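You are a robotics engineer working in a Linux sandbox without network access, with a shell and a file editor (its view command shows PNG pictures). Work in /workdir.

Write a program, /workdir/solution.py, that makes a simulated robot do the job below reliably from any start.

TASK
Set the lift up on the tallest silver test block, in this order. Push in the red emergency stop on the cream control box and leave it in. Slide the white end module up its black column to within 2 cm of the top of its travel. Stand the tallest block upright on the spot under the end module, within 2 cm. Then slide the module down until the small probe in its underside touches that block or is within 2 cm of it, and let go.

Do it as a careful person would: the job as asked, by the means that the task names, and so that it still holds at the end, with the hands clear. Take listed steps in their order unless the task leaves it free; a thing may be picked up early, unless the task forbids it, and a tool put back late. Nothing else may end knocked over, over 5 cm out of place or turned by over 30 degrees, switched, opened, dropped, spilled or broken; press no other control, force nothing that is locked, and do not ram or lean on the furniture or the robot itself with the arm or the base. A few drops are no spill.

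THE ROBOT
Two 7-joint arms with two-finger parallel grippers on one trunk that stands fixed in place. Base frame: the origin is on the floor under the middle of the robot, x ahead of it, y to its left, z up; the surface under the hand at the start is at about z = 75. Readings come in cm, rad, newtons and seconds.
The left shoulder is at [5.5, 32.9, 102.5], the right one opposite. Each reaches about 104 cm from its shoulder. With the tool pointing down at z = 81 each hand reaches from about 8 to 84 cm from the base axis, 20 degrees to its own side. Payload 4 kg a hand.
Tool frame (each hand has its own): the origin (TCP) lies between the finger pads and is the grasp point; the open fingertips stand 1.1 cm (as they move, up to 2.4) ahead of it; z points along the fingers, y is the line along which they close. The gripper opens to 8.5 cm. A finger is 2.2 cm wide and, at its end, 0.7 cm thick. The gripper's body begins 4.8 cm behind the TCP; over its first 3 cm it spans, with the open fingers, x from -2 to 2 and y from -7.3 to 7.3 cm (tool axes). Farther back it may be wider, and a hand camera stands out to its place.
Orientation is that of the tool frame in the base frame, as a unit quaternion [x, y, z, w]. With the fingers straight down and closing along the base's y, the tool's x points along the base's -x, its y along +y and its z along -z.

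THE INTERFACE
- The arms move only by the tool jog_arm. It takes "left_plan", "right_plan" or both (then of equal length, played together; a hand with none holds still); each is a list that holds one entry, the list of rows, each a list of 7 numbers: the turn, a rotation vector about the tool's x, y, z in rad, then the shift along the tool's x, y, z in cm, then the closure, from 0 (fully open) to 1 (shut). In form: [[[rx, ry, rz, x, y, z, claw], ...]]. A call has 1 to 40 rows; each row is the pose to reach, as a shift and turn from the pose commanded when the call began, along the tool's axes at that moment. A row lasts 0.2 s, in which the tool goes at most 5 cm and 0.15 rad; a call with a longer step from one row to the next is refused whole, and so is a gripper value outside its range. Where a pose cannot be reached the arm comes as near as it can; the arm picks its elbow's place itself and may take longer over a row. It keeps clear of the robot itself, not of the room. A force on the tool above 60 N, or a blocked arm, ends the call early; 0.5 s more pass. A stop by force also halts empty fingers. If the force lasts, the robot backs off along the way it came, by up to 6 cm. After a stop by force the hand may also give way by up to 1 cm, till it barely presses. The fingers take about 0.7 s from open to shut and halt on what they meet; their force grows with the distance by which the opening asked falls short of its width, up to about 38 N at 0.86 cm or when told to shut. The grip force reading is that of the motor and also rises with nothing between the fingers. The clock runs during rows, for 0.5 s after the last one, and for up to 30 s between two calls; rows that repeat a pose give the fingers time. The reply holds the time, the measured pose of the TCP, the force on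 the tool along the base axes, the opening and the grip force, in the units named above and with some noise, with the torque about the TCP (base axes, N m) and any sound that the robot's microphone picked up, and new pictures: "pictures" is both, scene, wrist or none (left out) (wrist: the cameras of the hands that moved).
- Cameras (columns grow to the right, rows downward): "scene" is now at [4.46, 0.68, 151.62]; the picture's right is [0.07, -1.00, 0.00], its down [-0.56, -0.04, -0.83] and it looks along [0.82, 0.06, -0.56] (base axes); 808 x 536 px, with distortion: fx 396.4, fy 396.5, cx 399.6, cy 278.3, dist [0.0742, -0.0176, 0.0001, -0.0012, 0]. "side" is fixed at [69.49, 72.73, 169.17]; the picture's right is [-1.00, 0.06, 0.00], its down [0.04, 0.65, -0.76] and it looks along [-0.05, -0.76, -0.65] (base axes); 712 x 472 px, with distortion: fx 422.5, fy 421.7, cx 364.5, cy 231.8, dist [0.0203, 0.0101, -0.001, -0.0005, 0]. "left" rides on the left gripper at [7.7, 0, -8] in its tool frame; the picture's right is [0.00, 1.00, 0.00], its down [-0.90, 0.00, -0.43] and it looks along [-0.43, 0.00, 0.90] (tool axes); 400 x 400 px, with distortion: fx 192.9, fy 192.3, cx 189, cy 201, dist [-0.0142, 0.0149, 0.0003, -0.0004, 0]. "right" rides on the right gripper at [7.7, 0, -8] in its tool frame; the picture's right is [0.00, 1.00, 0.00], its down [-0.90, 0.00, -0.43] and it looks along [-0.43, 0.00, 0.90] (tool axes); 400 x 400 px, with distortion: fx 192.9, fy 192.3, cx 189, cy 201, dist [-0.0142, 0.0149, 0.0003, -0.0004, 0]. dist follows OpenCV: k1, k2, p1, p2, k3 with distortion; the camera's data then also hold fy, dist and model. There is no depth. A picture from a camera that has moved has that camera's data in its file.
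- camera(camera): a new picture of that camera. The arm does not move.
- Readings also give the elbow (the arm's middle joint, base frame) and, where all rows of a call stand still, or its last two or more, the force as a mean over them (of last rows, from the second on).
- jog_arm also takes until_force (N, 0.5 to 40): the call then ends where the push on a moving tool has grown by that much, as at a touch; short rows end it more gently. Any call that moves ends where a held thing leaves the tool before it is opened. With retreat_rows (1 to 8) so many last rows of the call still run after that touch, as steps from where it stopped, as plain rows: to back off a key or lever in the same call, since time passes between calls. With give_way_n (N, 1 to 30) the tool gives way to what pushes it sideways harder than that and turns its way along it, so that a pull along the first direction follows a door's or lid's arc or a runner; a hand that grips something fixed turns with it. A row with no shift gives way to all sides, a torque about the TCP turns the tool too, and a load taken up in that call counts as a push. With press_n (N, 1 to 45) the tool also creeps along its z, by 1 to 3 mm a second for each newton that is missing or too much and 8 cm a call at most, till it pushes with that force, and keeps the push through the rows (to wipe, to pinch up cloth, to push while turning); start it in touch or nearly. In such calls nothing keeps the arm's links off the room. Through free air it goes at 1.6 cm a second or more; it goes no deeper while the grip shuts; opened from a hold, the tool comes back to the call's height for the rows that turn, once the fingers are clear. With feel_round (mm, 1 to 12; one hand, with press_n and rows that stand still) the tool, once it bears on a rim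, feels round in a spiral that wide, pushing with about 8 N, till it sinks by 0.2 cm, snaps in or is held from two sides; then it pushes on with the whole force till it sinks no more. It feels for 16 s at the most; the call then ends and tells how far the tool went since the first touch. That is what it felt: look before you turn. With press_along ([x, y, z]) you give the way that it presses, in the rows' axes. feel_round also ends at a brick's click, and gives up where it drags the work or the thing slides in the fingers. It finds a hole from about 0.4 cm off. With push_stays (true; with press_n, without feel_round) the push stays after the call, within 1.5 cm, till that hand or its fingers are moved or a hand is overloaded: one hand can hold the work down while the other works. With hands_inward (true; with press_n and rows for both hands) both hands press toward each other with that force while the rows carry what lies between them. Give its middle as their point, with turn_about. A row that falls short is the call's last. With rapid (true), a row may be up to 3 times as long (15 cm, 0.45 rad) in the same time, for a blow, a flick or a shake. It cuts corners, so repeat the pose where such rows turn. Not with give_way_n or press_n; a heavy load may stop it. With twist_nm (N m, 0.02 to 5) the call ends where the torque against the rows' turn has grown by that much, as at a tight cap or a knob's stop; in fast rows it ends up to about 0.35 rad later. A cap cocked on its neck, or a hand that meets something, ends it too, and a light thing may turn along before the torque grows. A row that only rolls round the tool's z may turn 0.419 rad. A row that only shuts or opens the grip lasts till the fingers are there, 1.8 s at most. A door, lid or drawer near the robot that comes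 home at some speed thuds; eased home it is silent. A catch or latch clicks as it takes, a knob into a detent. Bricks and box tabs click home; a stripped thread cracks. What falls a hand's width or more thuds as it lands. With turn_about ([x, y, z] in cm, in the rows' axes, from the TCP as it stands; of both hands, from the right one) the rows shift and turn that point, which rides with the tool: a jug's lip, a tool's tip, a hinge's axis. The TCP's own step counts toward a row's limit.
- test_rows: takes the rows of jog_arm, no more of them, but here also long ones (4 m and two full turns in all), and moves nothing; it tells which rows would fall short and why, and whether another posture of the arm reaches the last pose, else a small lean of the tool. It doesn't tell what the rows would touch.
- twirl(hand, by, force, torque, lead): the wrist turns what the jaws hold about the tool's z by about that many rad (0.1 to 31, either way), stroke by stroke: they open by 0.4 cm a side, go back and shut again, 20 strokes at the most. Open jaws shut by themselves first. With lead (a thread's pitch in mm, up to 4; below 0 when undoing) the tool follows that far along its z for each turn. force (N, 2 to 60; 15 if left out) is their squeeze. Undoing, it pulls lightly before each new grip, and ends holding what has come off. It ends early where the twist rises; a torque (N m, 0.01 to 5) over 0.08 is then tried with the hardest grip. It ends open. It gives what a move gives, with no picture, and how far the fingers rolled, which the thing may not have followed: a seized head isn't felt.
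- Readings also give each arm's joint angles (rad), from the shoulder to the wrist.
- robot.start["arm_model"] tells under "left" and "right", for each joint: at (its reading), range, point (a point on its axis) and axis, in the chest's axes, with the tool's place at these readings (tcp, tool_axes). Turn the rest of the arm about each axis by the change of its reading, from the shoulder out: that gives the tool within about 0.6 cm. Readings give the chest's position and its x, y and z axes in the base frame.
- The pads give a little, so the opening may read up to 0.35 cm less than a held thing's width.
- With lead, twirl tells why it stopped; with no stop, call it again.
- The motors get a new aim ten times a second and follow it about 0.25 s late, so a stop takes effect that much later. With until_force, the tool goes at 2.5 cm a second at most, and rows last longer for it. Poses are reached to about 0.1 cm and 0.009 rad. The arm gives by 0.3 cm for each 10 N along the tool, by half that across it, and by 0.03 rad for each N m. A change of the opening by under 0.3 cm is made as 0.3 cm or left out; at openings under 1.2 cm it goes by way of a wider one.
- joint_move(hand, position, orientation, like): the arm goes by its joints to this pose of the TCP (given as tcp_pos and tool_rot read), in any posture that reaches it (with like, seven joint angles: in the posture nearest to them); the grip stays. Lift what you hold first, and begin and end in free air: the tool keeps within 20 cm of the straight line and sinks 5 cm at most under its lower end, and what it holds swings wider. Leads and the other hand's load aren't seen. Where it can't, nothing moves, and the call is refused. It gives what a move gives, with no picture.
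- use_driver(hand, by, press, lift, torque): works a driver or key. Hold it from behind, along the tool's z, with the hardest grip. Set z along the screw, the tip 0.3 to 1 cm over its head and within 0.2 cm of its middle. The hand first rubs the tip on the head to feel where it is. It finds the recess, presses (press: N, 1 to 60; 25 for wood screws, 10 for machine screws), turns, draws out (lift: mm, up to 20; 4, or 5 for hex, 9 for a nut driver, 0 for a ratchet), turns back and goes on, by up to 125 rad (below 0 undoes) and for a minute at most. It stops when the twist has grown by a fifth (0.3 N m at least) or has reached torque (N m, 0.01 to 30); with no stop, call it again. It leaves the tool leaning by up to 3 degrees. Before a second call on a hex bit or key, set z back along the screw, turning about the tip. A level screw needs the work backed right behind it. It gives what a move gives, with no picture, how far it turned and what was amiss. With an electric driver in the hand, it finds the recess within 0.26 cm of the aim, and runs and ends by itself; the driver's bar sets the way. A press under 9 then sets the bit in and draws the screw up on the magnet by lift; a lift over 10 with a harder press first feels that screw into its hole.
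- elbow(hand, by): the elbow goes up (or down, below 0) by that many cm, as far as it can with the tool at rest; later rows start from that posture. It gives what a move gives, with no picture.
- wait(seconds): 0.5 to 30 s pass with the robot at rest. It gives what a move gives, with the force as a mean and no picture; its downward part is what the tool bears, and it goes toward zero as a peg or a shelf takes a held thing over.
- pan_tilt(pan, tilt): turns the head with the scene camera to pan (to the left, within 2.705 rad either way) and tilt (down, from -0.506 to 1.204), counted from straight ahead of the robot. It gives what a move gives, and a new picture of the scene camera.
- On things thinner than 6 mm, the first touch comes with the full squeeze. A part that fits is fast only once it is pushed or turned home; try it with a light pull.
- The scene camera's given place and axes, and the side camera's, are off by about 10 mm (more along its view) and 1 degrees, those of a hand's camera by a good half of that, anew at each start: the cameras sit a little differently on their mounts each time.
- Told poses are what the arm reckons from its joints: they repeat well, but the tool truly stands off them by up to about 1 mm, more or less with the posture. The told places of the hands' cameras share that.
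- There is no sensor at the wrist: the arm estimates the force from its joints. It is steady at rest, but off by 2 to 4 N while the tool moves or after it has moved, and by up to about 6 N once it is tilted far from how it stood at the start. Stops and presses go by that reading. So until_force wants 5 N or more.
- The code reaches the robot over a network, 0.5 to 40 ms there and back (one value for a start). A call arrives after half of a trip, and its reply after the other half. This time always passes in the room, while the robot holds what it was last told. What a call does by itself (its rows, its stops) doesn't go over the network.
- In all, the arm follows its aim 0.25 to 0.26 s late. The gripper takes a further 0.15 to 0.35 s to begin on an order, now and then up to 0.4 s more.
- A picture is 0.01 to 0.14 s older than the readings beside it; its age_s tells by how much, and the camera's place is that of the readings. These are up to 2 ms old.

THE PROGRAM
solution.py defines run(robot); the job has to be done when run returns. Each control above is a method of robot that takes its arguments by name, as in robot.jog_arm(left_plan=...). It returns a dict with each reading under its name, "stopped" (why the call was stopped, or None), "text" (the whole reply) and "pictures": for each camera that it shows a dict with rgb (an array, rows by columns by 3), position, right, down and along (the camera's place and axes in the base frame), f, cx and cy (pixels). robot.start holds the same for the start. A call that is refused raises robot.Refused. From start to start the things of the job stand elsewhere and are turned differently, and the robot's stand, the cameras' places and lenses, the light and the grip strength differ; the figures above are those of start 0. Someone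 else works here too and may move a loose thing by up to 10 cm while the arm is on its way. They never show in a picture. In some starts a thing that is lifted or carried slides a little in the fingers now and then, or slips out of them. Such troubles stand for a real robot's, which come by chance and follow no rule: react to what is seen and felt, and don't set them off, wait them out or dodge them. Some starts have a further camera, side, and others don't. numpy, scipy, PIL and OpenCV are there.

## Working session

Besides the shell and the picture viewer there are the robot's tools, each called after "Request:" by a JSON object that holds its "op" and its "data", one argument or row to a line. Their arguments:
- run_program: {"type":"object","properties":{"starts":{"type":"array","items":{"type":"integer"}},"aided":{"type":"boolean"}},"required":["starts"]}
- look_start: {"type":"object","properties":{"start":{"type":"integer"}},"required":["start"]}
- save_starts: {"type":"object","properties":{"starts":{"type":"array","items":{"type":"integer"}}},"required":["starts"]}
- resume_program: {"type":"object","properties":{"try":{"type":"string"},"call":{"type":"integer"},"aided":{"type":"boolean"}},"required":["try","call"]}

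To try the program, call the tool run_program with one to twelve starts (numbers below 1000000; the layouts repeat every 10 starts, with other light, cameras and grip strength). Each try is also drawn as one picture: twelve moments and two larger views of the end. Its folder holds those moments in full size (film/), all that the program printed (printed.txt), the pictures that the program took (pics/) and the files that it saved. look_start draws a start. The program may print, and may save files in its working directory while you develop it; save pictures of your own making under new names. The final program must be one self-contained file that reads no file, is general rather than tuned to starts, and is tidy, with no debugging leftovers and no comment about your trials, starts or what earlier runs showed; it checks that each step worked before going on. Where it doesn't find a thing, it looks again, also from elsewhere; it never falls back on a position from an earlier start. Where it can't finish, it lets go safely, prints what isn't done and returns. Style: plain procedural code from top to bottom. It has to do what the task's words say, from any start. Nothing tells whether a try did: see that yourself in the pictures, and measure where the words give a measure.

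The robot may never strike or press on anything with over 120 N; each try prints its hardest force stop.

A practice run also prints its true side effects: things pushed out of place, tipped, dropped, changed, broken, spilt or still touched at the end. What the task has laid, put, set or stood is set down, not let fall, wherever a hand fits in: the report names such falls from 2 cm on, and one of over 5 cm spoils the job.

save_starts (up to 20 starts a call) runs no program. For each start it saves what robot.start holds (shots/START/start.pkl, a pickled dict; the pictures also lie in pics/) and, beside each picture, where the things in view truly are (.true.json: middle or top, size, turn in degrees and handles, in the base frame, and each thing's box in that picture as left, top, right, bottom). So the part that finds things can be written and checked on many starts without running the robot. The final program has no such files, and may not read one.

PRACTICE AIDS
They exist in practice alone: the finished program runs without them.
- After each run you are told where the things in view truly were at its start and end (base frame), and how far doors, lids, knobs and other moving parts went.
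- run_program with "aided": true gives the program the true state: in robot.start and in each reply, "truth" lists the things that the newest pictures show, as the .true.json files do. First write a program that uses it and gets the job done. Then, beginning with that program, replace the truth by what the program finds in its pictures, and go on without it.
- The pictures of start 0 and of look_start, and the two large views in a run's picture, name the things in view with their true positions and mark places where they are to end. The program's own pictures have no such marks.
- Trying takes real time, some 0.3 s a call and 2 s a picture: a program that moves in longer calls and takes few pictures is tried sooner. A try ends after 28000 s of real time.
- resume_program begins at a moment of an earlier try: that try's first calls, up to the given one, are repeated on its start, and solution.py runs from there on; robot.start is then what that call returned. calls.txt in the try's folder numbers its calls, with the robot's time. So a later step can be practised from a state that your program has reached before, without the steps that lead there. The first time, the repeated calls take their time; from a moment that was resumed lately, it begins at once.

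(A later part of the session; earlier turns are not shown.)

View /workdir/runs/010_start20/film.png

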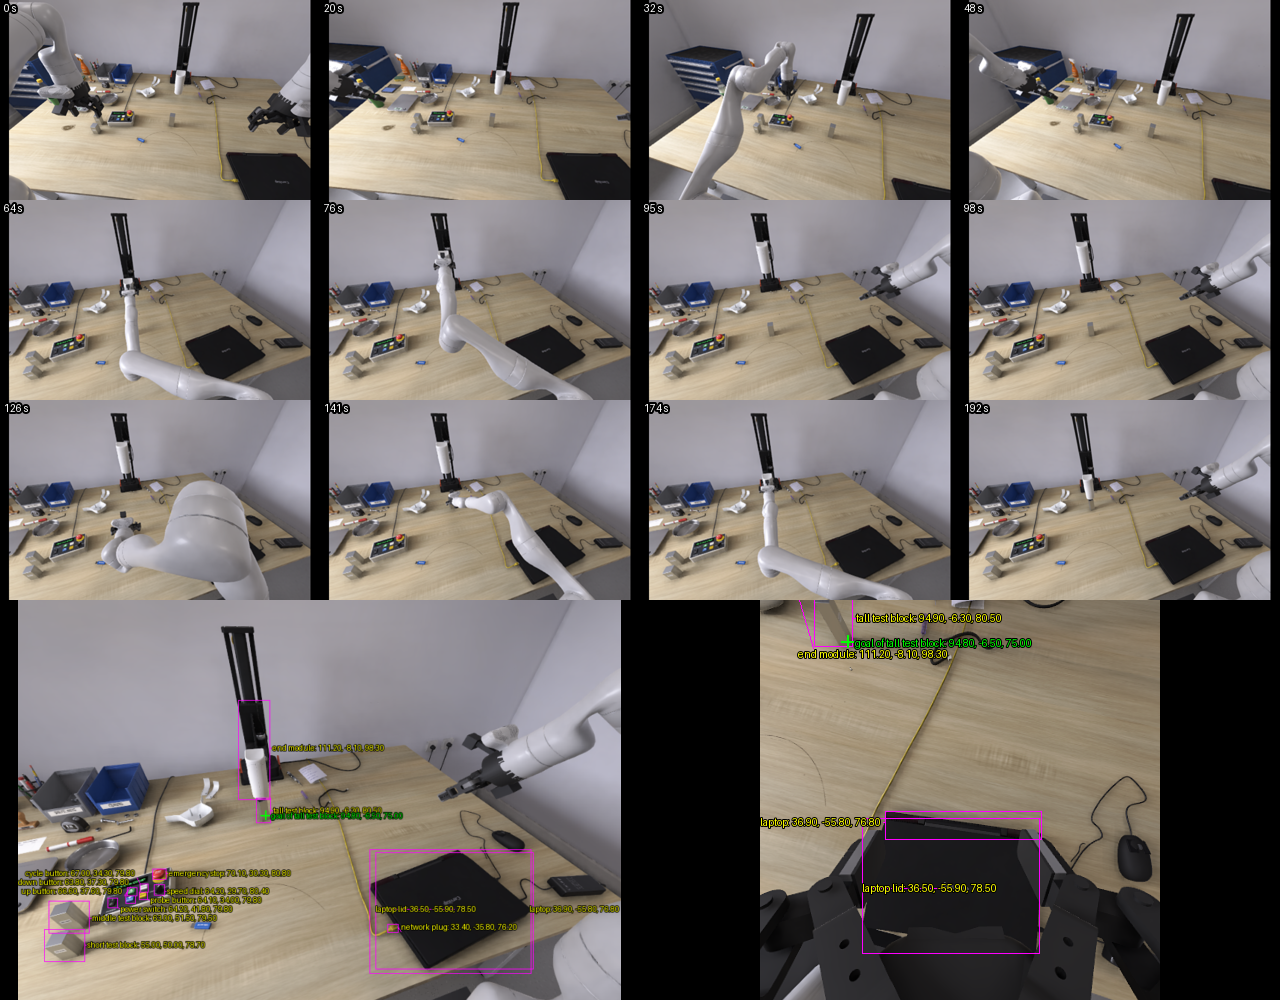

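Request:
{"op": "run_program", "data": {
  "starts": [21,22,23,24,25,26,27,28,29]
}}

```text
start 21: the program ran to its end; ended at 193 s after 86 calls; force stops 0; side effects: none; picture: runs/011_start21/film.png
truly, at the start (base frame, cm): emergency stop middle [70.1, 25.3, 81.5], slid to 0.0 (shut 0.0, open 0.7); end module middle [111.2, -13.1, 95.1], slid to 2.0 (shut 0.0, open 28.0); tall test block middle [63.4, -10.6, 80.5], turned -5.0 degrees; spot under the end module top [94.8, -11.5, 75.0], turned -90.0 degrees; network plug middle [33.4, -40.8, 76.2], turned -174.0 degrees; short test block middle [55.0, 45.0, 78.7], turned -93.0 degrees; down button middle [63.8, 32.3, 79.8], slid to -0.0 (shut 0.0, open 0.3); power switch middle [64.2, 36.8, 79.8], turned to 20.0 degrees (shut 0.0, open 20.0); probe button middle [64.1, 29.0, 79.8], slid to -0.0 (shut 0.0, open 0.3); speed dial middle [64.2, 24.7, 80.4], turned to 70.0 degrees (shut 0.0, open 70.0); laptop lid middle [36.5, -60.9, 78.5], turned to -0.0 degrees (shut -1.0, open 135.0); middle test block middle [63.0, 46.5, 79.5], turned -88.0 degrees; up button middle [66.6, 32.6, 79.8], slid to -0.0 (shut 0.0, open 0.3); cycle button middle [67.0, 29.3, 79.8], slid to -0.0 (shut 0.0, open 0.3)
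truly, at the end (base frame, cm): emergency stop middle [70.1, 25.3, 80.8], slid to 0.7 (shut 0.0, open 0.7); end module middle [111.2, -13.1, 98.5], slid to 5.41 (shut 0.0, open 28.0); tall test block middle [94.8, -11.5, 80.5], turned 13.0 degrees; spot under the end module top [94.8, -11.5, 75.0], turned -90.0 degrees; short test block middle [55.0, 45.0, 78.7], turned -93.0 degrees; laptop lid middle [36.5, -60.9, 78.5], turned to -0.0 degrees (shut -1.0, open 135.0); middle test block middle [63.0, 46.5, 79.5], turned -88.0 degrees; laptop middle [36.9, -60.8, 76.8], turned -84.0 degrees; network plug tab middle [33.4, -40.9, 77.0], turned to -0.0 degrees (shut 0.0, open 14.0); network plug middle [33.4, -40.8, 76.2], turned -174.0 degrees; power switch middle [64.2, 36.8, 79.8], turned to 20.0 degrees (shut 0.0, open 20.0); down button middle [63.8, 32.3, 79.8], slid to -0.0 (shut 0.0, open 0.3); up button middle [66.6, 32.6, 79.8], slid to -0.0 (shut 0.0, open 0.3)
truly, parts that move: emergency stop slides from 0 (shut) to 7 (open) mm: 0 at the start, 0 to 7 on the way, 7 at the end; end module slides from 0 (shut) to 280 (open) mm: 20 at the start, 20 to 280 on the way, 54.1 at the end; down button slides from 0 (shut) to 3 (open) mm: -0 at the start, -0 to -0 on the way, -0 at the end; power switch turns from 0 (shut) to 20 (open) degrees: 20 at the start, 20 to 20 on the way, 20 at the end; probe button slides from 0 (shut) to 3 (open) mm: -0 at the start, -0 to -0 on the way, -0 at the end; speed dial turns from 0 (shut) to 70 (open) degrees: 70 at the start, 70 to 70 on the way, 70 at the end; laptop lid turns from -1 (shut) to 135 (open) degrees: -0 at the start, -0 to -0 on the way, -0 at the end; up button slides from 0 (shut) to 3 (open) mm: -0 at the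 start, -0 to -0 on the way, -0 at the end
Done: the block stands 0.2 cm off the spot, and the probe is 0.9 cm over it.

start 22: the program ran to its end; ended at 201 s after 88 calls; force stops 0; side effects: none; picture: runs/011_start22/film.png
truly, at the start (base frame, cm): emergency stop middle [70.1, 25.3, 81.5], slid to 0.0 (shut 0.0, open 0.7); end module middle [111.2, -13.1, 95.1], slid to 2.0 (shut 0.0, open 28.0); tall test block middle [52.2, 5.2, 80.5], turned -3.0 degrees; spot under the end module top [94.8, -11.5, 75.0], turned -90.0 degrees; network plug middle [33.4, -40.8, 76.2], turned -174.0 degrees; short test block middle [55.0, 45.0, 78.7], turned -93.0 degrees; down button middle [63.8, 32.3, 79.8], slid to -0.0 (shut 0.0, open 0.3); power switch middle [64.2, 36.8, 79.8], turned to 20.0 degrees (shut 0.0, open 20.0); probe button middle [64.1, 29.0, 79.8], slid to -0.0 (shut 0.0, open 0.3); speed dial middle [64.2, 24.7, 80.4], turned to 70.0 degrees (shut 0.0, open 70.0); laptop lid middle [36.5, -60.9, 78.5], turned to -0.0 degrees (shut -1.0, open 135.0); middle test block middle [63.0, 46.5, 79.5], turned -88.0 degrees; up button middle [66.6, 32.6, 79.8], slid to -0.0 (shut 0.0, open 0.3); cycle button middle [67.0, 29.3, 79.8], slid to -0.0 (shut 0.0, open 0.3); usb stick middle [51.4, 13.3, 75.4], turned -20.0 degrees
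truly, at the end (base frame, cm): emergency stop middle [70.1, 25.3, 80.8], slid to 0.7 (shut 0.0, open 0.7); end module middle [111.2, -13.1, 98.5], slid to 5.46 (shut 0.0, open 28.0); tall test block middle [94.9, -11.4, 80.5], turned 13.0 degrees; spot under the end module top [94.8, -11.5, 75.0], turned -90.0 degrees; short test block middle [55.0, 45.0, 78.7], turned -93.0 degrees; laptop lid middle [36.5, -60.9, 78.5], turned to -0.0 degrees (shut -1.0, open 135.0); middle test block middle [63.0, 46.5, 79.5], turned -88.0 degrees; laptop middle [36.9, -60.8, 76.8], turned -84.0 degrees; network plug middle [33.4, -40.8, 76.2], turned -174.0 degrees; power switch middle [64.2, 36.8, 79.8], turned to 20.0 degrees (shut 0.0, open 20.0); down button middle [63.8, 32.3, 79.8], slid to -0.0 (shut 0.0, open 0.3); up button middle [66.6, 32.6, 79.8], slid to -0.0 (shut 0.0, open 0.3)
truly, parts that move: emergency stop slides from 0 (shut) to 7 (open) mm: 0 at the start, 0 to 7 on the way, 7 at the end; end module slides from 0 (shut) to 280 (open) mm: 20 at the start, 20 to 280 on the way, 54.6 at the end; down button slides from 0 (shut) to 3 (open) mm: -0 at the start, -0 to -0 on the way, -0 at the end; power switch turns from 0 (shut) to 20 (open) degrees: 20 at the start, 20 to 20 on the way, 20 at the end; probe button slides from 0 (shut) to 3 (open) mm: -0 at the start, -0 to -0 on the way, -0 at the end; speed dial turns from 0 (shut) to 70 (open) degrees: 70 at the start, 70 to 70 on the way, 70 at the end; laptop lid turns from -1 (shut) to 135 (open) degrees: -0 at the start, -0 to -0 on the way, -0 at the end; up button slides from 0 (shut) to 3 (open) mm: -0 at the start, -0 to -0 on the way, -0 at the end
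Done: the block stands 0.3 cm off the spot, and the probe is 0.9 cm over it.

start 23: the program ran to its end; ended at 191 s after 84 calls; force stops 0; side effects: none; picture: runs/011_start23/film.png
truly, at the start (base frame, cm): emergency stop middle [70.1, 25.3, 81.5], slid to 0.0 (shut 0.0, open 0.7); end module middle [111.2, -13.1, 95.1], slid to 2.0 (shut 0.0, open 28.0); tall test block middle [65.6, -12.4, 80.5], turned -134.0 degrees; spot under the end module top [94.8, -11.5, 75.0], turned -90.0 degrees; network plug middle [33.4, -40.8, 76.2], turned -174.0 degrees; short test block middle [55.0, 45.0, 78.7], turned -93.0 degrees; down button middle [63.8, 32.3, 79.8], slid to -0.0 (shut 0.0, open 0.3); power switch middle [64.2, 36.8, 79.8], turned to 20.0 degrees (shut 0.0, open 20.0); probe button middle [64.1, 29.0, 79.8], slid to -0.0 (shut 0.0, open 0.3); speed dial middle [64.2, 24.7, 80.4], turned to 70.0 degrees (shut 0.0, open 70.0); laptop lid middle [36.5, -60.9, 78.5], turned to -0.0 degrees (shut -1.0, open 135.0); middle test block middle [63.0, 46.5, 79.5], turned -88.0 degrees; up button middle [66.6, 32.6, 79.8], slid to -0.0 (shut 0.0, open 0.3); cycle button middle [67.0, 29.3, 79.8], slid to -0.0 (shut 0.0, open 0.3); usb stick middle [51.4, 13.3, 75.4], turned -20.0 degrees
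truly, at the end (base frame, cm): emergency stop middle [70.1, 25.3, 80.8], slid to 0.7 (shut 0.0, open 0.7); end module middle [111.2, -13.1, 97.7], slid to 4.68 (shut 0.0, open 28.0); tall test block middle [94.8, -11.5, 80.5], turned -167.0 degrees; spot under the end module top [94.8, -11.5, 75.0], turned -90.0 degrees; short test block middle [55.0, 45.0, 78.7], turned -93.0 degrees; laptop lid middle [36.5, -60.9, 78.5], turned to -0.0 degrees (shut -1.0, open 135.0); middle test block middle [63.0, 46.5, 79.5], turned -88.0 degrees; laptop middle [36.9, -60.8, 76.8], turned -84.0 degrees; network plug middle [33.4, -40.8, 76.2], turned -174.0 degrees; power switch middle [64.2, 36.8, 79.8], turned to 20.0 degrees (shut 0.0, open 20.0); down button middle [63.8, 32.3, 79.8], slid to -0.0 (shut 0.0, open 0.3); up button middle [66.6, 32.6, 79.8], slid to -0.0 (shut 0.0, open 0.3)
truly, parts that move: emergency stop slides from 0 (shut) to 7 (open) mm: 0 at the start, 0 to 7 on the way, 7 at the end; end module slides from 0 (shut) to 280 (open) mm: 20 at the start, 20 to 280 on the way, 46.8 at the end; down button slides from 0 (shut) to 3 (open) mm: -0 at the start, -0 to -0 on the way, -0 at the end; power switch turns from 0 (shut) to 20 (open) degrees: 20 at the start, 20 to 20 on the way, 20 at the end; probe button slides from 0 (shut) to 3 (open) mm: -0 at the start, -0 to -0 on the way, -0 at the end; speed dial turns from 0 (shut) to 70 (open) degrees: 70 at the start, 70 to 70 on the way, 70 at the end; laptop lid turns from -1 (shut) to 135 (open) degrees: -0 at the start, -0 to -0 on the way, -0 at the end; up button slides from 0 (shut) to 3 (open) mm: -0 at the start, -0 to -0 on the way, -0 at the end
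Done: the block stands 0.0 cm off the spot, and the probe is 0.6 cm over it.

start 24: the program ran to its end; ended at 228 s after 106 calls; force stops 0; side effects: none; picture: runs/011_start24/film.png
truly, at the start (base frame, cm): emergency stop middle [70.1, 20.3, 81.5], slid to 0.0 (shut 0.0, open 0.7); end module middle [111.2, -18.1, 95.1], slid to 2.0 (shut 0.0, open 28.0); tall test block middle [51.2, -14.3, 80.5], turned -123.0 degrees; spot under the end module top [94.8, -16.5, 75.0], turned -90.0 degrees; network plug middle [33.4, -45.8, 76.2], turned -174.0 degrees; short test block middle [55.0, 40.0, 78.7], turned -93.0 degrees; power switch middle [64.2, 31.8, 79.8], turned to 20.0 degrees (shut 0.0, open 20.0); down button middle [63.8, 27.3, 79.8], slid to -0.0 (shut 0.0, open 0.3); middle test block middle [63.0, 41.5, 79.5], turned -88.0 degrees; probe button middle [64.1, 24.0, 79.8], slid to -0.0 (shut 0.0, open 0.3); speed dial middle [64.2, 19.7, 80.4], turned to 70.0 degrees (shut 0.0, open 70.0); up button middle [66.6, 27.6, 79.8], slid to -0.0 (shut 0.0, open 0.3)
truly, at the end (base frame, cm): emergency stop middle [70.1, 20.3, 80.8], slid to 0.7 (shut 0.0, open 0.7); end module middle [111.2, -18.1, 97.6], slid to 4.51 (shut 0.0, open 28.0); tall test block middle [94.8, -16.4, 80.5], turned -169.0 degrees; spot under the end module top [94.8, -16.5, 75.0], turned -90.0 degrees; short test block middle [55.0, 40.0, 78.7], turned -93.0 degrees; laptop lid middle [36.5, -65.9, 78.5], turned to -0.0 degrees (shut -1.0, open 135.0); network plug middle [33.4, -45.8, 76.2], turned -174.0 degrees; middle test block middle [63.0, 41.5, 79.5], turned -88.0 degrees; laptop middle [36.9, -65.8, 76.8], turned -84.0 degrees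; power switch middle [64.2, 31.8, 79.8], turned to 20.0 degrees (shut 0.0, open 20.0)
truly, parts that move: emergency stop slides from 0 (shut) to 7 (open) mm: 0 at the start, 0 to 7 on the way, 7 at the end; end module slides from 0 (shut) to 280 (open) mm: 20 at the start, 19.9 to 280 on the way, 45.1 at the end; power switch turns from 0 (shut) to 20 (open) degrees: 20 at the start, 20 to 20 on the way, 20 at the end; down button slides from 0 (shut) to 3 (open) mm: -0 at the start, -0 to -0 on the way, -0 at the end; probe button slides from 0 (shut) to 3 (open) mm: -0 at the start, -0 to -0 on the way, -0 at the end; speed dial turns from 0 (shut) to 70 (open) degrees: 70 at the start, 70 to 70 on the way, 70 at the end; up button slides from 0 (shut) to 3 (open) mm: -0 at the start, -0 to -0 on the way, -0 at the end; laptop lid turns from -1 (shut) to 135 (open) degrees: -0 at the start, -0 to -0 on the way, -0 at the end
Done: the block stands 0.1 cm off the spot, and the probe is 0.3 cm over it.

start 25: the program ran to its end; ended at 209 s after 86 calls; force stops 0; side effects: none; picture: runs/011_start25/film.png
truly, at the start (base frame, cm): emergency stop middle [70.1, 30.3, 81.5], slid to 0.0 (shut 0.0, open 0.7); end module middle [111.2, -8.1, 95.1], slid to 2.0 (shut 0.0, open 28.0); tall test block middle [64.1, 8.5, 80.5], turned -170.0 degrees; spot under the end module top [94.8, -6.5, 75.0], turned -90.0 degrees; network plug middle [33.4, -35.8, 76.2], turned -174.0 degrees; laptop lid middle [36.5, -55.9, 78.5], turned to -0.0 degrees (shut -1.0, open 135.0); short test block middle [55.0, 50.0, 78.7], turned -93.0 degrees; speed dial middle [64.2, 29.7, 80.4], turned to 70.0 degrees (shut 0.0, open 70.0); down button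 middle [63.8, 37.3, 79.8], slid to -0.0 (shut 0.0, open 0.3); probe button middle [64.1, 34.0, 79.8], slid to -0.0 (shut 0.0, open 0.3); laptop middle [36.9, -55.8, 76.8], turned -84.0 degrees; usb stick middle [51.4, 18.3, 75.4], turned -20.0 degrees; power switch middle [64.2, 41.8, 79.8], turned to 20.0 degrees (shut 0.0, open 20.0); up button middle [66.6, 37.6, 79.8], slid to -0.0 (shut 0.0, open 0.3); cycle button middle [67.0, 34.3, 79.8], slid to -0.0 (shut 0.0, open 0.3)
truly, at the end (base frame, cm): emergency stop middle [70.1, 30.3, 80.8], slid to 0.7 (shut 0.0, open 0.7); end module middle [111.2, -8.1, 97.7], slid to 4.66 (shut 0.0, open 28.0); tall test block middle [94.8, -6.3, 80.5], turned -163.0 degrees; spot under the end module top [94.8, -6.5, 75.0], turned -90.0 degrees; short test block middle [55.0, 50.0, 78.7], turned -93.0 degrees; laptop lid middle [36.5, -55.9, 78.5], turned to -0.0 degrees (shut -1.0, open 135.0); laptop middle [36.9, -55.8, 76.8], turned -84.0 degrees; middle test block middle [63.0, 51.5, 79.5], turned -88.0 degrees; power switch middle [64.2, 41.8, 79.8], turned to 20.0 degrees (shut 0.0, open 20.0); down button middle [63.8, 37.3, 79.8], slid to -0.0 (shut 0.0, open 0.3); network plug tab middle [33.4, -35.9, 77.0], turned to -0.0 degrees (shut 0.0, open 14.0); network plug middle [33.4, -35.8, 76.2], turned -174.0 degrees; up button middle [66.6, 37.6, 79.8], slid to -0.0 (shut 0.0, open 0.3); probe button middle [64.1, 34.0, 79.8], slid to -0.0 (shut 0.0, open 0.3); cycle button middle [67.0, 34.3, 79.8], slid to -0.0 (shut 0.0, open 0.3); speed dial middle [64.2, 29.7, 80.4], turned to 70.0 degrees (shut 0.0, open 70.0)
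truly, parts that move: emergency stop slides from 0 (shut) to 7 (open) mm: 0 at the start, 0 to 7 on the way, 7 at the end; end module slides from 0 (shut) to 280 (open) mm: 20 at the start, 20 to 280 on the way, 46.6 at the end; laptop lid turns from -1 (shut) to 135 (open) degrees: -0 at the start, -0 to -0 on the way, -0 at the end; speed dial turns from 0 (shut) to 70 (open) degrees: 70 at the start, 70 to 70 on the way, 70 at the end; down button slides from 0 (shut) to 3 (open) mm: -0 at the start, -0 to -0 on the way, -0 at the end; probe button slides from 0 (shut) to 3 (open) mm: -0 at the start, -0 to -0 on the way, -0 at the end; power switch turns from 0 (shut) to 20 (open) degrees: 20 at the start, 20 to 20 on the way, 20 at the end; up button slides from 0 (shut) to 3 (open) mm: -0 at the start, -0 to -0 on the way, -0 at the end
Done: the block stands 0.1 cm off the spot, and the probe is 0.6 cm over it.

start 26: the program ran to its end; ended at 203 s after 86 calls; force stops 0; side effects: none; picture: runs/011_start26/film.png
truly, at the start (base frame, cm): emergency stop middle [70.1, 20.3, 81.5], slid to 0.0 (shut 0.0, open 0.7); end module middle [111.2, -18.1, 95.1], slid to 2.0 (shut 0.0, open 28.0); tall test block middle [64.8, -5.0, 80.5], turned -36.0 degrees; spot under the end module top [94.8, -16.5, 75.0], turned -90.0 degrees; network plug tab middle [33.4, -45.9, 77.0], turned to -0.0 degrees (shut 0.0, open 14.0); network plug middle [33.4, -45.8, 76.2], turned -174.0 degrees; short test block middle [55.0, 40.0, 78.7], turned -93.0 degrees; power switch middle [64.2, 31.8, 79.8], turned to 20.0 degrees (shut 0.0, open 20.0); down button middle [63.8, 27.3, 79.8], slid to -0.0 (shut 0.0, open 0.3); middle test block middle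 [63.0, 41.5, 79.5], turned -88.0 degrees; probe button middle [64.1, 24.0, 79.8], slid to -0.0 (shut 0.0, open 0.3); speed dial middle [64.2, 19.7, 80.4], turned to 70.0 degrees (shut 0.0, open 70.0); up button middle [66.6, 27.6, 79.8], slid to -0.0 (shut 0.0, open 0.3)
truly, at the end (base frame, cm): emergency stop middle [70.1, 20.3, 80.8], slid to 0.7 (shut 0.0, open 0.7); end module middle [111.2, -18.1, 97.9], slid to 4.84 (shut 0.0, open 28.0); tall test block middle [94.9, -16.2, 80.5], turned -79.0 degrees; spot under the end module top [94.8, -16.5, 75.0], turned -90.0 degrees; short test block middle [55.0, 40.0, 78.7], turned -93.0 degrees; laptop lid middle [36.5, -65.9, 78.5], turned to -0.0 degrees (shut -1.0, open 135.0); network plug middle [33.4, -45.8, 76.2], turned -174.0 degrees; middle test block middle [63.0, 41.5, 79.5], turned -88.0 degrees; laptop middle [36.9, -65.8, 76.8], turned -84.0 degrees; power switch middle [64.2, 31.8, 79.8], turned to 20.0 degrees (shut 0.0, open 20.0)
truly, parts that move: emergency stop slides from 0 (shut) to 7 (open) mm: 0 at the start, 0 to 7 on the way, 7 at the end; end module slides from 0 (shut) to 280 (open) mm: 20 at the start, 20 to 280 on the way, 48.4 at the end; network plug tab turns from 0 (shut) to 14 (open) degrees: -0 at the start, -0 to -0 on the way, -0 at the end; power switch turns from 0 (shut) to 20 (open) degrees: 20 at the start, 20 to 20 on the way, 20 at the end; down button slides from 0 (shut) to 3 (open) mm: -0 at the start, -0 to -0 on the way, -0 at the end; probe button slides from 0 (shut) to 3 (open) mm: -0 at the start, -0 to -0 on the way, -0 at the end; speed dial turns from 0 (shut) to 70 (open) degrees: 70 at the start, 70 to 70 on the way, 70 at the end; up button slides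 from 0 (shut) to 3 (open) mm: -0 at the start, -0 to -0 on the way, -0 at the end
Done: the block stands 0.2 cm off the spot, and the probe is 0.6 cm over it.

start 27: the program ran to its end; ended at 207 s after 87 calls; force stops 0; side effects: none; picture: runs/011_start27/film.png
truly, at the start (base frame, cm): emergency stop middle [70.1, 30.3, 81.5], slid to 0.0 (shut 0.0, open 0.7); end module middle [111.2, -8.1, 95.1], slid to 2.0 (shut 0.0, open 28.0); tall test block middle [64.2, -5.2, 80.5], turned -72.0 degrees; spot under the end module top [94.8, -6.5, 75.0], turned -90.0 degrees; network plug middle [33.4, -35.8, 76.2], turned -174.0 degrees; laptop lid middle [36.5, -55.9, 78.5], turned to -0.0 degrees (shut -1.0, open 135.0); short test block middle [55.0, 50.0, 78.7], turned -93.0 degrees; speed dial middle [64.2, 29.7, 80.4], turned to 70.0 degrees (shut 0.0, open 70.0); down button middle [63.8, 37.3, 79.8], slid to -0.0 (shut 0.0, open 0.3); probe button middle [64.1, 34.0, 79.8], slid to -0.0 (shut 0.0, open 0.3); laptop middle [36.9, -55.8, 76.8], turned -84.0 degrees; usb stick middle [51.4, 18.3, 75.4], turned -20.0 degrees; power switch middle [64.2, 41.8, 79.8], turned to 20.0 degrees (shut 0.0, open 20.0); up button middle [66.6, 37.6, 79.8], slid to -0.0 (shut 0.0, open 0.3); cycle button middle [67.0, 34.3, 79.8], slid to -0.0 (shut 0.0, open 0.3)
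truly, at the end (base frame, cm): emergency stop middle [70.1, 30.3, 80.8], slid to 0.7 (shut 0.0, open 0.7); end module middle [111.2, -8.1, 97.9], slid to 4.86 (shut 0.0, open 28.0); tall test block middle [94.8, -6.4, 80.5], turned -163.0 degrees; spot under the end module top [94.8, -6.5, 75.0], turned -90.0 degrees; short test block middle [55.0, 50.0, 78.7], turned -93.0 degrees; laptop lid middle [36.5, -55.9, 78.5], turned to -0.0 degrees (shut -1.0, open 135.0); laptop middle [36.9, -55.8, 76.8], turned -84.0 degrees; middle test block middle [63.0, 51.5, 79.5], turned -88.0 degrees; power switch middle [64.2, 41.8, 79.8], turned to 20.0 degrees (shut 0.0, open 20.0); down button middle [63.8, 37.3, 79.8], slid to -0.0 (shut 0.0, open 0.3); network plug middle [33.4, -35.8, 76.2], turned -174.0 degrees; up button middle [66.6, 37.6, 79.8], slid to -0.0 (shut 0.0, open 0.3); probe button middle [64.1, 34.0, 79.8], slid to -0.0 (shut 0.0, open 0.3); cycle button middle [67.0, 34.3, 79.8], slid to -0.0 (shut 0.0, open 0.3); speed dial middle [64.2, 29.7, 80.4], turned to 70.0 degrees (shut 0.0, open 70.0)
truly, parts that move: emergency stop slides from 0 (shut) to 7 (open) mm: 0 at the start, 0 to 7 on the way, 7 at the end; end module slides from 0 (shut) to 280 (open) mm: 20 at the start, 20 to 280 on the way, 48.6 at the end; laptop lid turns from -1 (shut) to 135 (open) degrees: -0 at the start, -0 to -0 on the way, -0 at the end; speed dial turns from 0 (shut) to 70 (open) degrees: 70 at the start, 70 to 70 on the way, 70 at the end; down button slides from 0 (shut) to 3 (open) mm: -0 at the start, -0 to -0 on the way, -0 at the end; probe button slides from 0 (shut) to 3 (open) mm: -0 at the start, -0 to -0 on the way, -0 at the end; power switch turns from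 0 (shut) to 20 (open) degrees: 20 at the start, 20 to 20 on the way, 20 at the end; up button slides from 0 (shut) to 3 (open) mm: -0 at the start, -0 to -0 on the way, -0 at the end
Done: the block stands 0.1 cm off the spot, and the probe is 0.6 cm over it.

start 28: the program ran to its end; ended at 231 s after 94 calls; force stops 0; side effects: none; picture: runs/011_start28/film.png
truly, at the start (base frame, cm): emergency stop middle [70.1, 20.3, 81.5], slid to 0.0 (shut 0.0, open 0.7); end module middle [111.2, -18.1, 95.1], slid to 2.0 (shut 0.0, open 28.0); tall test block middle [51.2, 0.8, 80.5], turned 95.0 degrees; spot under the end module top [94.8, -16.5, 75.0], turned -90.0 degrees; network plug middle [33.4, -45.8, 76.2], turned -174.0 degrees; short test block middle [55.0, 40.0, 78.7], turned -93.0 degrees; power switch middle [64.2, 31.8, 79.8], turned to 20.0 degrees (shut 0.0, open 20.0); down button middle [63.8, 27.3, 79.8], slid to -0.0 (shut 0.0, open 0.3); middle test block middle [63.0, 41.5, 79.5], turned -88.0 degrees; probe button middle [64.1, 24.0, 79.8], slid to -0.0 (shut 0.0, open 0.3); speed dial middle [64.2, 19.7, 80.4], turned to 70.0 degrees (shut 0.0, open 70.0); up button middle [66.6, 27.6, 79.8], slid to -0.0 (shut 0.0, open 0.3)
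truly, at the end (base frame, cm): emergency stop middle [70.1, 20.3, 80.8], slid to 0.7 (shut 0.0, open 0.7); end module middle [111.2, -18.1, 121.1], slid to 28.0 (shut 0.0, open 28.0); tall test block middle [51.2, 0.8, 80.5], turned 95.0 degrees; spot under the end module top [94.8, -16.5, 75.0], turned -90.0 degrees; short test block middle [55.0, 40.0, 78.7], turned -93.0 degrees; laptop lid middle [36.5, -65.9, 78.5], turned to -0.0 degrees (shut -1.0, open 135.0); network plug middle [33.4, -45.8, 76.2], turned -174.0 degrees; middle test block middle [63.0, 41.5, 79.5], turned -88.0 degrees; laptop middle [36.9, -65.8, 76.8], turned -84.0 degrees; power switch middle [64.2, 31.8, 79.8], turned to 20.0 degrees (shut 0.0, open 20.0)
truly, parts that move: emergency stop slides from 0 (shut) to 7 (open) mm: 0 at the start, 0 to 7 on the way, 7 at the end; end module slides from 0 (shut) to 280 (open) mm: 20 at the start, 20 to 280 on the way, 280 at the end; power switch turns from 0 (shut) to 20 (open) degrees: 20 at the start, 20 to 20 on the way, 20 at the end; down button slides from 0 (shut) to 3 (open) mm: -0 at the start, -0 to -0 on the way, -0 at the end; probe button slides from 0 (shut) to 3 (open) mm: -0 at the start, -0 to -0 on the way, -0 at the end; speed dial turns from 0 (shut) to 70 (open) degrees: 70 at the start, 70 to 70 on the way, 70 at the end; up button slides from 0 (shut) to 3 (open) mm: -0 at the start, -0 to -0 on the way, -0 at the end; laptop lid turns from -1 (shut) to 135 (open) degrees: -0 at the start, -0 to -0 on the way, -0 at the end
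Not done: stand the block under it, slide the module down; the tallest block was not found.

start 29: the program ran to its end; ended at 239 s after 113 calls; force stops 0; side effects: none; picture: runs/011_start29/film.png
truly, at the start (base frame, cm): emergency stop middle [70.1, 25.3, 81.5], slid to 0.0 (shut 0.0, open 0.7); end module middle [111.2, -13.1, 95.1], slid to 2.0 (shut 0.0, open 28.0); tall test block middle [62.5, -2.4, 80.5], turned 180.0 degrees; spot under the end module top [94.8, -11.5, 75.0], turned -90.0 degrees; network plug tab middle [33.4, -40.9, 77.0], turned to -0.0 degrees (shut 0.0, open 14.0); network plug middle [33.4, -40.8, 76.2], turned -174.0 degrees; short test block middle [55.0, 45.0, 78.7], turned -93.0 degrees; down button middle [63.8, 32.3, 79.8], slid to -0.0 (shut 0.0, open 0.3); power switch middle [64.2, 36.8, 79.8], turned to 20.0 degrees (shut 0.0, open 20.0); probe button middle [64.1, 29.0, 79.8], slid to -0.0 (shut 0.0, open 0.3); speed dial middle [64.2, 24.7, 80.4], turned to 70.0 degrees (shut 0.0, open 70.0); laptop lid middle [36.5, -60.9, 78.5], turned to -0.0 degrees (shut -1.0, open 135.0); middle test block middle [63.0, 46.5, 79.5], turned -88.0 degrees; up button middle [66.6, 32.6, 79.8], slid to -0.0 (shut 0.0, open 0.3); cycle button middle [67.0, 29.3, 79.8], slid to -0.0 (shut 0.0, open 0.3)
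truly, at the end (base frame, cm): emergency stop middle [70.1, 25.3, 80.8], slid to 0.7 (shut 0.0, open 0.7); end module middle [111.2, -13.1, 98.5], slid to 5.42 (shut 0.0, open 28.0); tall test block middle [94.8, -11.5, 80.5], turned -166.0 degrees; spot under the end module top [94.8, -11.5, 75.0], turned -90.0 degrees; short test block middle [55.0, 45.0, 78.7], turned -93.0 degrees; laptop lid middle [36.5, -60.9, 78.5], turned to -0.0 degrees (shut -1.0, open 135.0); middle test block middle [63.0, 46.5, 79.5], turned -88.0 degrees; laptop middle [36.9, -60.8, 76.8], turned -84.0 degrees; network plug middle [33.4, -40.8, 76.2], turned -174.0 degrees; power switch middle [64.2, 36.8, 79.8], turned to 20.0 degrees (shut 0.0, open 20.0); down button middle [63.8, 32.3, 79.8], slid to -0.0 (shut 0.0, open 0.3); up button middle [66.6, 32.6, 79.8], slid to -0.0 (shut 0.0, open 0.3)
truly, parts that move: emergency stop slides from 0 (shut) to 7 (open) mm: 0 at the start, 0 to 7 on the way, 7 at the end; end module slides from 0 (shut) to 280 (open) mm: 20 at the start, 20 to 280 on the way, 54.2 at the end; network plug tab turns from 0 (shut) to 14 (open) degrees: -0 at the start, -0 to -0 on the way, -0 at the end; down button slides from 0 (shut) to 3 (open) mm: -0 at the start, -0 to -0 on the way, -0 at the end; power switch turns from 0 (shut) to 20 (open) degrees: 20 at the start, 20 to 20 on the way, 20 at the end; probe button slides from 0 (shut) to 3 (open) mm: -0 at the start, -0 to -0 on the way, -0 at the end; speed dial turns from 0 (shut) to 70 (open) degrees: 70 at the start, 70 to 70 on the way, 70 at the end; laptop lid turns from -1 (shut) to 135 (open) degrees: -0 at the start, -0 to -0 on the way, -0 at the end
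Done: the block stands 0.3 cm off the spot, and the probe is 0.9 cm over it.
```

```bash
cd /workdir; sed -n '/^raise_module/,$p' runs/011_start28/dbg.txt | grep -v fit_mount | grep -v 'score=-\?0\.[0-9]*}$' | cut -c1-250
```

```text
raise_module( ) -> {tip=[93.34, -16.51, 110.5] az=-0.08 score=1.29}
    swing( right [45.0, -52.0, 114.0] R(az15,p55) ) -> True | t103.0 [44.95, -52.01, 114.04] F[-1.7, -0.2, -2.0] w8.51 q[-0.58, 0.02, 0.26, 1.71, -0.59, 1.17, 1.27]  
square_tops(<view> [32 -62] [101.34 62] 84.50 5 ) -> [{top=[60.8, 40.0, 84.5] yaw=0.00 score=3.21} {top=[50.4, -0.4, 84.5] yaw=0.00 score=3.05} {top=[52.0, 38.0, 84.5] yaw=0.00 score=2.89} {top=[100.4, 45.6, 84.5] yaw=0.52 score=2.48} {top=[99.6, 52.
square_tops(<view> [32 -62] [101.34 62] 84.50 5 ) -> [{top=[52.0, 39.2, 84.5] yaw=0.00 score=3.06} {top=[61.2, 41.6, 84.5] yaw=0.00 score=3.05} {top=[50.4, 0.8, 84.5] yaw=0.00 score=2.96} {top=[86.0, -41.6, 84.5] yaw=0.00 score=2.49} {top=[100.8, 46.
    swing( left [44.5, 45.95, 106.94] R(az7,p56) ) -> True | t110.4 [44.55, 45.96, 106.96] F[-0.8, 0.3, 0.9] w8.51 q[-0.5, -0.13, -0.02, 2.08, -0.33, 0.65, 0.56]  
    jog( left [2.01, -15.88, -0.02] None ) -> True | t112.2 [46.5, 30.12, 106.91] F[0.9, 0.0, 2.1] w8.51 q[-0.49, -0.14, -0.6, 2.06, 0.11, 0.62, -0.33]  
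square_tops(<view> [45.8, 25.0, 69.5] [75.8, 55.0, 99.5] 84.50 4 ) -> [{top=[63.0, 41.8, 84.5] yaw=0.00 score=3.42} {top=[54.6, 40.6, 84.5] yaw=0.00 score=2.86} {top=[65.4, 27.4, 84.5] yaw=0.26 score=2.12} {top=[59.8, 38.6, 84.5] yaw=1.31 score=1.44}
fit_block({top=[63.0, 41.8, 84.5] yaw=0.00 score=3.42} <arr> ) -> {top=[63.19, 41.71, 84.07] yaw=0.01 score=1.88}
fit_block({top=[54.6, 40.6, 84.5] yaw=0.00 score=2.86} <arr> ) -> {top=[55.24, 40.25, 82.36] yaw=-0.06 score=1.95}
    swing( left [45.0, 52.0, 114.0] R(az-15,p55) ) -> True | t117.9 [45.0, 51.95, 114.02] F[0.3, -1.7, 0.9] w8.51 q[-0.76, 0.02, 0.07, 1.71, -0.58, 1.16, 1.26]  
    swing( right [33.27, -3.13, 106.94] R(az36,p56) ) -> True | t123.8 [33.26, -3.08, 106.94] F[0.2, -0.7, -0.9] w8.51 q[0.98, -0.13, 0.01, 2.08, 0.3, 0.65, -0.52]  
    jog( right [9.52, -12.91, 0.0] None ) -> True | t125.6 [42.79, -16.07, 106.97] F[-1.5, 1.1, -0.2] w8.51 q[1.01, -0.18, 0.62, 2.09, -0.08, 0.63, 0.32]  
square_tops(<view> [35.4, -15.4, 69.5] [65.4, 14.6, 99.5] 84.50 4 ) -> [{top=[52.6, 1.0, 84.5] yaw=0.00 score=3.06} {top=[49.0, 0.6, 84.5] yaw=0.00 score=1.56} {top=[47.8, -3.0, 84.5] yaw=0.79 score=1.06} {top=[57.0, 14.2, 84.5] yaw=0.79 score=0.79}]
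fit_block({top=[52.6, 1.0, 84.5] yaw=0.00 score=3.06} <arr> ) -> {top=[50.96, 0.54, 87.7] yaw=0.07 score=1.94}
locate_tallest( [93.34, -16.51, 110.5] ) -> {top=[50.96, 0.54, 87.7] yaw=0.07 score=1.94}
    swing( right [38.99, -0.32, 99.9] R(az4,p30) 0.40 ) -> True | t131.5 [38.99, -0.33, 99.88] F[-1.7, 1.9, 0.3] w8.51 q[1.66, 0.36, 0.36, 2.24, -1.68, -0.85, 0.68]  
square_tops(<view> [35.96, -14.46, 72.7] [65.96, 15.54, 102.7] 87.70 4 ) -> [{top=[50.36, 0.74, 87.7] yaw=0.00 score=3.28} {top=[53.16, 15.14, 87.7] yaw=1.05 score=1.89} {top=[46.76, 0.74, 87.7] yaw=1.31 score=1.78} {top=[53.96, 12.74, 87.7] yaw=1.31
fit_block({top=[50.36, 0.74, 87.7] yaw=0.00 score=3.28} <arr> ) -> {top=[51.38, 1.02, 86.21] yaw=0.06 score=1.75}
    jog( right [5.91, 0.95, -13.72] R(az4,p30) ) -> True | t133.4 [44.87, 0.61, 86.14] F[-1.5, -0.1, -0.5] w8.51 q[1.46, 0.79, 0.34, 2.23, -1.2, -0.77, 0.07]  
square_tops(<view> [36.38, -13.98, 72.7] [66.38, 16.02, 102.7] 87.70 4 ) -> [{top=[49.98, 0.82, 87.7] yaw=0.00 score=2.35} {top=[61.98, 12.82, 87.7] yaw=0.00 score=2.16} {top=[65.18, 14.02, 87.7] yaw=1.05 score=1.97} {top=[51.18, 10.42, 87.7] yaw=0.2
fit_block({top=[49.98, 0.82, 87.7] yaw=0.00 score=2.35} [87.2, 87.45, 87.7, 87.95, 88.2] ) -> {top=[51.29, 0.84, 86.32] yaw=0.08 score=1.85}
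take_block( right {top=[50.96, 0.54, 87.7] yaw=0.07 score=1.94} ) -> [None False]
    jog( right [-5.99, -0.37, 13.0] ) -> True | t135.1 [38.86, 0.26, 99.23] F[-0.6, -0.1, -1.2] w8.51 q[1.65, 0.39, 0.36, 2.22, -1.7, -0.86, 0.67]  
    swing( right [45.0, -52.0, 114.0] R(az15,p55) ) -> True | t142.1 [45.04, -52.03, 114.03] F[1.0, 1.2, -1.3] w8.51 q[-0.54, 0.02, 0.3, 1.72, -0.6, 1.16, 1.28]  
square_tops(<view> [32 -62] [101.34 62] 84.50 5 ) -> [{top=[60.8, 40.0, 84.5] yaw=0.00 score=3.10} {top=[50.4, -0.4, 84.5] yaw=0.26 score=2.94} {top=[52.0, 38.0, 84.5] yaw=0.00 score=2.83} {top=[100.4, 46.0, 84.5] yaw=0.26 score=2.59} {top=[99.2, 32.
square_tops(<view> [32 -62] [101.34 62] 84.50 5 ) -> [{top=[61.2, 41.6, 84.5] yaw=0.00 score=2.96} {top=[52.0, 39.2, 84.5] yaw=0.00 score=2.90} {top=[50.4, 1.2, 84.5] yaw=0.00 score=2.89} {top=[86.0, -41.6, 84.5] yaw=0.00 score=2.67} {top=[101.2, 46.
    swing( left [44.5, 45.95, 106.94] R(az7,p56) ) -> True | t149.6 [44.54, 45.91, 106.93] F[0.1, 0.0, 2.2] w8.51 q[-0.5, -0.12, -0.03, 2.07, -0.32, 0.65, 0.54]  
    jog( left [2.02, -15.83, 0.01] None ) -> True | t151.5 [46.56, 30.16, 107.0] F[0.7, -1.3, 1.0] w8.51 q[-0.48, -0.14, -0.59, 2.05, 0.12, 0.63, -0.34]  
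square_tops(<view> [45.8, 25.0, 69.5] [75.8, 55.0, 99.5] 84.50 4 ) -> [{top=[63.0, 41.8, 84.5] yaw=0.00 score=3.56} {top=[54.6, 40.6, 84.5] yaw=0.00 score=2.87} {top=[65.4, 27.4, 84.5] yaw=0.26 score=2.09} {top=[59.8, 42.2, 84.5] yaw=0.00 score=1.43}
fit_block({top=[63.0, 41.8, 84.5] yaw=0.00 score=3.56} <arr> ) -> {top=[63.24, 41.77, 84.06] yaw=0.02 score=1.90}
fit_block({top=[54.6, 40.6, 84.5] yaw=0.00 score=2.87} <arr> ) -> {top=[55.26, 40.29, 82.41] yaw=-0.06 score=1.97}
    swing( left [45.0, 52.0, 114.0] R(az-15,p55) ) -> True | t157.2 [45.02, 52.02, 113.96] F[-0.6, -1.6, 1.2] w8.51 q[-0.75, 0.03, 0.08, 1.71, -0.59, 1.16, 1.26]  
    swing( right [33.27, -3.13, 106.94] R(az36,p56) ) -> True | t163.1 [33.29, -3.12, 106.92] F[-0.1, -1.8, 0.0] w8.51 q[1.0, -0.13, 0.02, 2.08, 0.32, 0.65, -0.53]  
    jog( right [9.49, -12.87, 0.02] None ) -> True | t164.9 [42.79, -16.02, 106.95] F[-1.4, 0.0, 0.5] w8.51 q[0.99, -0.18, 0.6, 2.09, -0.09, 0.62, 0.33]  
square_tops(<view> [35.4, -15.4, 69.5] [65.4, 14.6, 99.5] 84.50 4 ) -> [{top=[52.2, 1.4, 84.5] yaw=0.00 score=3.40} {top=[48.2, 1.4, 84.5] yaw=1.31 score=1.50} {top=[57.0, 14.2, 84.5] yaw=0.79 score=1.16} {top=[47.8, -2.2, 84.5] yaw=1.05 score=1.02}]
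fit_block({top=[52.2, 1.4, 84.5] yaw=0.00 score=3.40} <arr> ) -> {top=[51.29, 1.2, 86.37] yaw=0.07 score=1.97}
    swing( right [45.0, -52.0, 114.0] R(az15,p55) ) -> True | t170.5 [44.99, -51.96, 113.97] F[-1.7, 1.6, 0.1] w8.51 q[-0.78, 0.03, 0.05, 1.71, -0.59, 1.17, 1.26]  
square_tops(<view> [32 -62] [101.34 62] 84.50 5 ) -> [{top=[60.4, 40.8, 84.5] yaw=0.00 score=3.10} {top=[51.6, 38.4, 84.5] yaw=0.00 score=3.10} {top=[50.0, 0.4, 84.5] yaw=0.00 score=2.98} {top=[100.0, 46.0, 84.5] yaw=0.00 score=2.50} {top=[86.0, -41.
square_tops(<view> [32 -62] [101.34 62] 84.50 5 ) -> [{top=[61.2, 39.6, 84.5] yaw=0.00 score=3.02} {top=[52.4, 37.2, 84.5] yaw=0.00 score=2.94} {top=[50.8, -1.2, 84.5] yaw=0.00 score=2.75} {top=[100.0, 45.2, 84.5] yaw=0.26 score=2.55} {top=[96.0, 33.
    swing( left [78.66, 41.96, 102.9] R(az30,p43) ) -> True | t182.4 [78.68, 41.95, 102.89] F[0.7, -1.4, 2.5] w8.51 q[0.08, 0.62, 0.05, 1.37, 0.76, 0.56, -1.1]  
    jog( left [8.07, -13.79, 0.01] None ) -> True | t184.2 [86.72, 28.18, 102.94] F[0.7, 0.2, 2.6] w8.51 q[0.26, 0.88, 0.01, 0.86, 0.71, 0.9, -1.1]  
square_tops(<view> [85.0, 30.2, 69.5] [115.0, 60.2, 99.5] 84.50 4 ) -> [{top=[113.0, 57.0, 84.5] yaw=0.26 score=2.15} {top=[109.8, 57.4, 84.5] yaw=0.79 score=2.03} {top=[107.4, 50.6, 84.5] yaw=0.26 score=2.00} {top=[104.2, 55.8, 84.5] yaw=0.52 score=
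    swing( left [45.0, 52.0, 114.0] R(az-15,p55) ) -> True | t192.1 [45.02, 51.94, 114.09] F[0.1, -0.6, -0.3] w8.51 q[-0.82, 0.03, 0.01, 1.71, -0.59, 1.16, 1.26]  
square_tops(<view> [32 -62] [101.34 62] 84.50 5 ) -> [{top=[52.4, 39.6, 84.5] yaw=0.00 score=3.03} {top=[50.8, 1.6, 84.5] yaw=0.00 score=2.98} {top=[86.4, -41.6, 84.5] yaw=0.00 score=2.45} {top=[93.2, 19.2, 84.5] yaw=0.52 score=2.39} {top=[101.2, 46.
square_tops(<view> [32 -62] [101.34 62] 84.50 5 ) -> [{top=[61.2, 40.8, 84.5] yaw=0.00 score=3.06} {top=[52.0, 38.4, 84.5] yaw=0.00 score=2.96} {top=[50.8, 0.0, 84.5] yaw=0.00 score=2.90} {top=[100.4, 45.6, 84.5] yaw=0.52 score=2.64} {top=[86.0, -42.
    swing( left [83.16, 58.59, 102.9] R(az-15,p43) ) -> True | t199.8 [83.22, 58.59, 102.8] F[0.2, -0.5, 1.2] w8.51 q[-0.53, 0.89, -0.03, 0.84, -0.7, 0.9, 1.09]  
    jog( left [-4.27, -15.44, 0.1] None ) -> True | t201.6 [78.82, 43.22, 103.07] F[1.5, 0.2, 1.0] w8.51 q[-0.34, 0.63, -0.06, 1.36, -0.74, 0.56, 1.1]  
square_tops(<view> [85.4, 30.6, 69.5] [115.4, 60.6, 99.5] 84.50 4 ) -> [{top=[113.8, 59.8, 84.5] yaw=0.79 score=2.17} {top=[103.8, 57.4, 84.5] yaw=1.31 score=2.13} {top=[107.4, 56.6, 84.5] yaw=0.52 score=1.86} {top=[91.4, 44.6, 84.5] yaw=0.52 score=1
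fit_block({top=[103.8, 57.4, 84.5] yaw=1.31 score=2.13} <arr> ) -> {top=[108.16, 56.96, 78.72] yaw=1.48 score=1.13}
    swing( left [45.0, 52.0, 114.0] R(az-15,p55) ) -> True | t204.4 [44.98, 51.99, 114.0] F[1.0, -1.3, 1.1] w8.51 q[-0.76, 0.02, 0.07, 1.72, -0.59, 1.16, 1.26]  
    swing( right [72.79, -24.84, 102.9] R(az-29,p43) ) -> True | t213.1 [72.81, -24.85, 102.88] F[-1.6, -1.3, -1.0] w8.51 q[0.4, 0.57, 0.03, 1.46, 0.93, 0.77, -1.47]  
    jog( right [-7.82, -13.96, 0.02] None ) -> True | t214.9 [64.94, -38.78, 102.97] F[-1.2, -0.7, -1.0] w8.51 q[0.22, 0.33, 0.13, 1.85, 1.04, 0.47, -1.47]  
square_tops(<view> [71.4, -56.6, 69.5] [101.4, -26.6, 99.5] 84.50 4 ) -> [{top=[94.2, -41.8, 84.5] yaw=0.00 score=2.67} {top=[94.2, -37.0, 84.5] yaw=0.00 score=1.32} {top=[97.0, -46.6, 84.5] yaw=0.52 score=1.18} {top=[96.6, -38.2, 84.5] yaw=0.26 scor
    swing( right [45.0, -52.0, 114.0] R(az15,p55) ) -> True | t224.0 [44.94, -51.97, 113.96] F[-1.5, -1.7, -1.5] w8.51 q[-0.73, 0.02, 0.1, 1.71, -0.59, 1.16, 1.26]  
    swing( left [80.36, 36.55, 102.9] R(az-32,p43) ) -> True | t226.5 [80.35, 36.51, 102.89] F[0.8, -1.7, 3.5] w8.51 q[-0.29, 0.72, -0.04, 1.18, -0.8, 0.8, 1.28]  
    jog( left [-8.41, -13.56, 0.01] None ) -> True | t228.3 [71.89, 22.99, 102.95] F[1.4, -1.3, 0.3] w8.51 q[-0.13, 0.48, -0.13, 1.61, -0.86, 0.48, 1.25]  
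square_tops(<view> [78.2, 4.2, 69.5] [108.2, 34.2, 99.5] 84.50 4 ) -> [{top=[96.2, 15.0, 84.5] yaw=0.79 score=2.42} {top=[103.4, 19.4, 84.5] yaw=0.00 score=1.92} {top=[99.4, 17.8, 84.5] yaw=0.52 score=1.83} {top=[100.2, 23.0, 84.5] yaw=0.00 score=1.6
fit_block({top=[96.2, 15.0, 84.5] yaw=0.79 score=2.42} <arr> ) -> {top=[99.71, 10.45, 78.27] yaw=0.59 score=1.12}
    swing( left [45.0, 52.0, 114.0] R(az-15,p55) ) -> True | t231.5 [44.95, 52.02, 114.03] F[0.7, -0.3, 2.3] w8.51 q[-0.75, 0.02, 0.09, 1.71, -0.59, 1.16, 1.27]  
```

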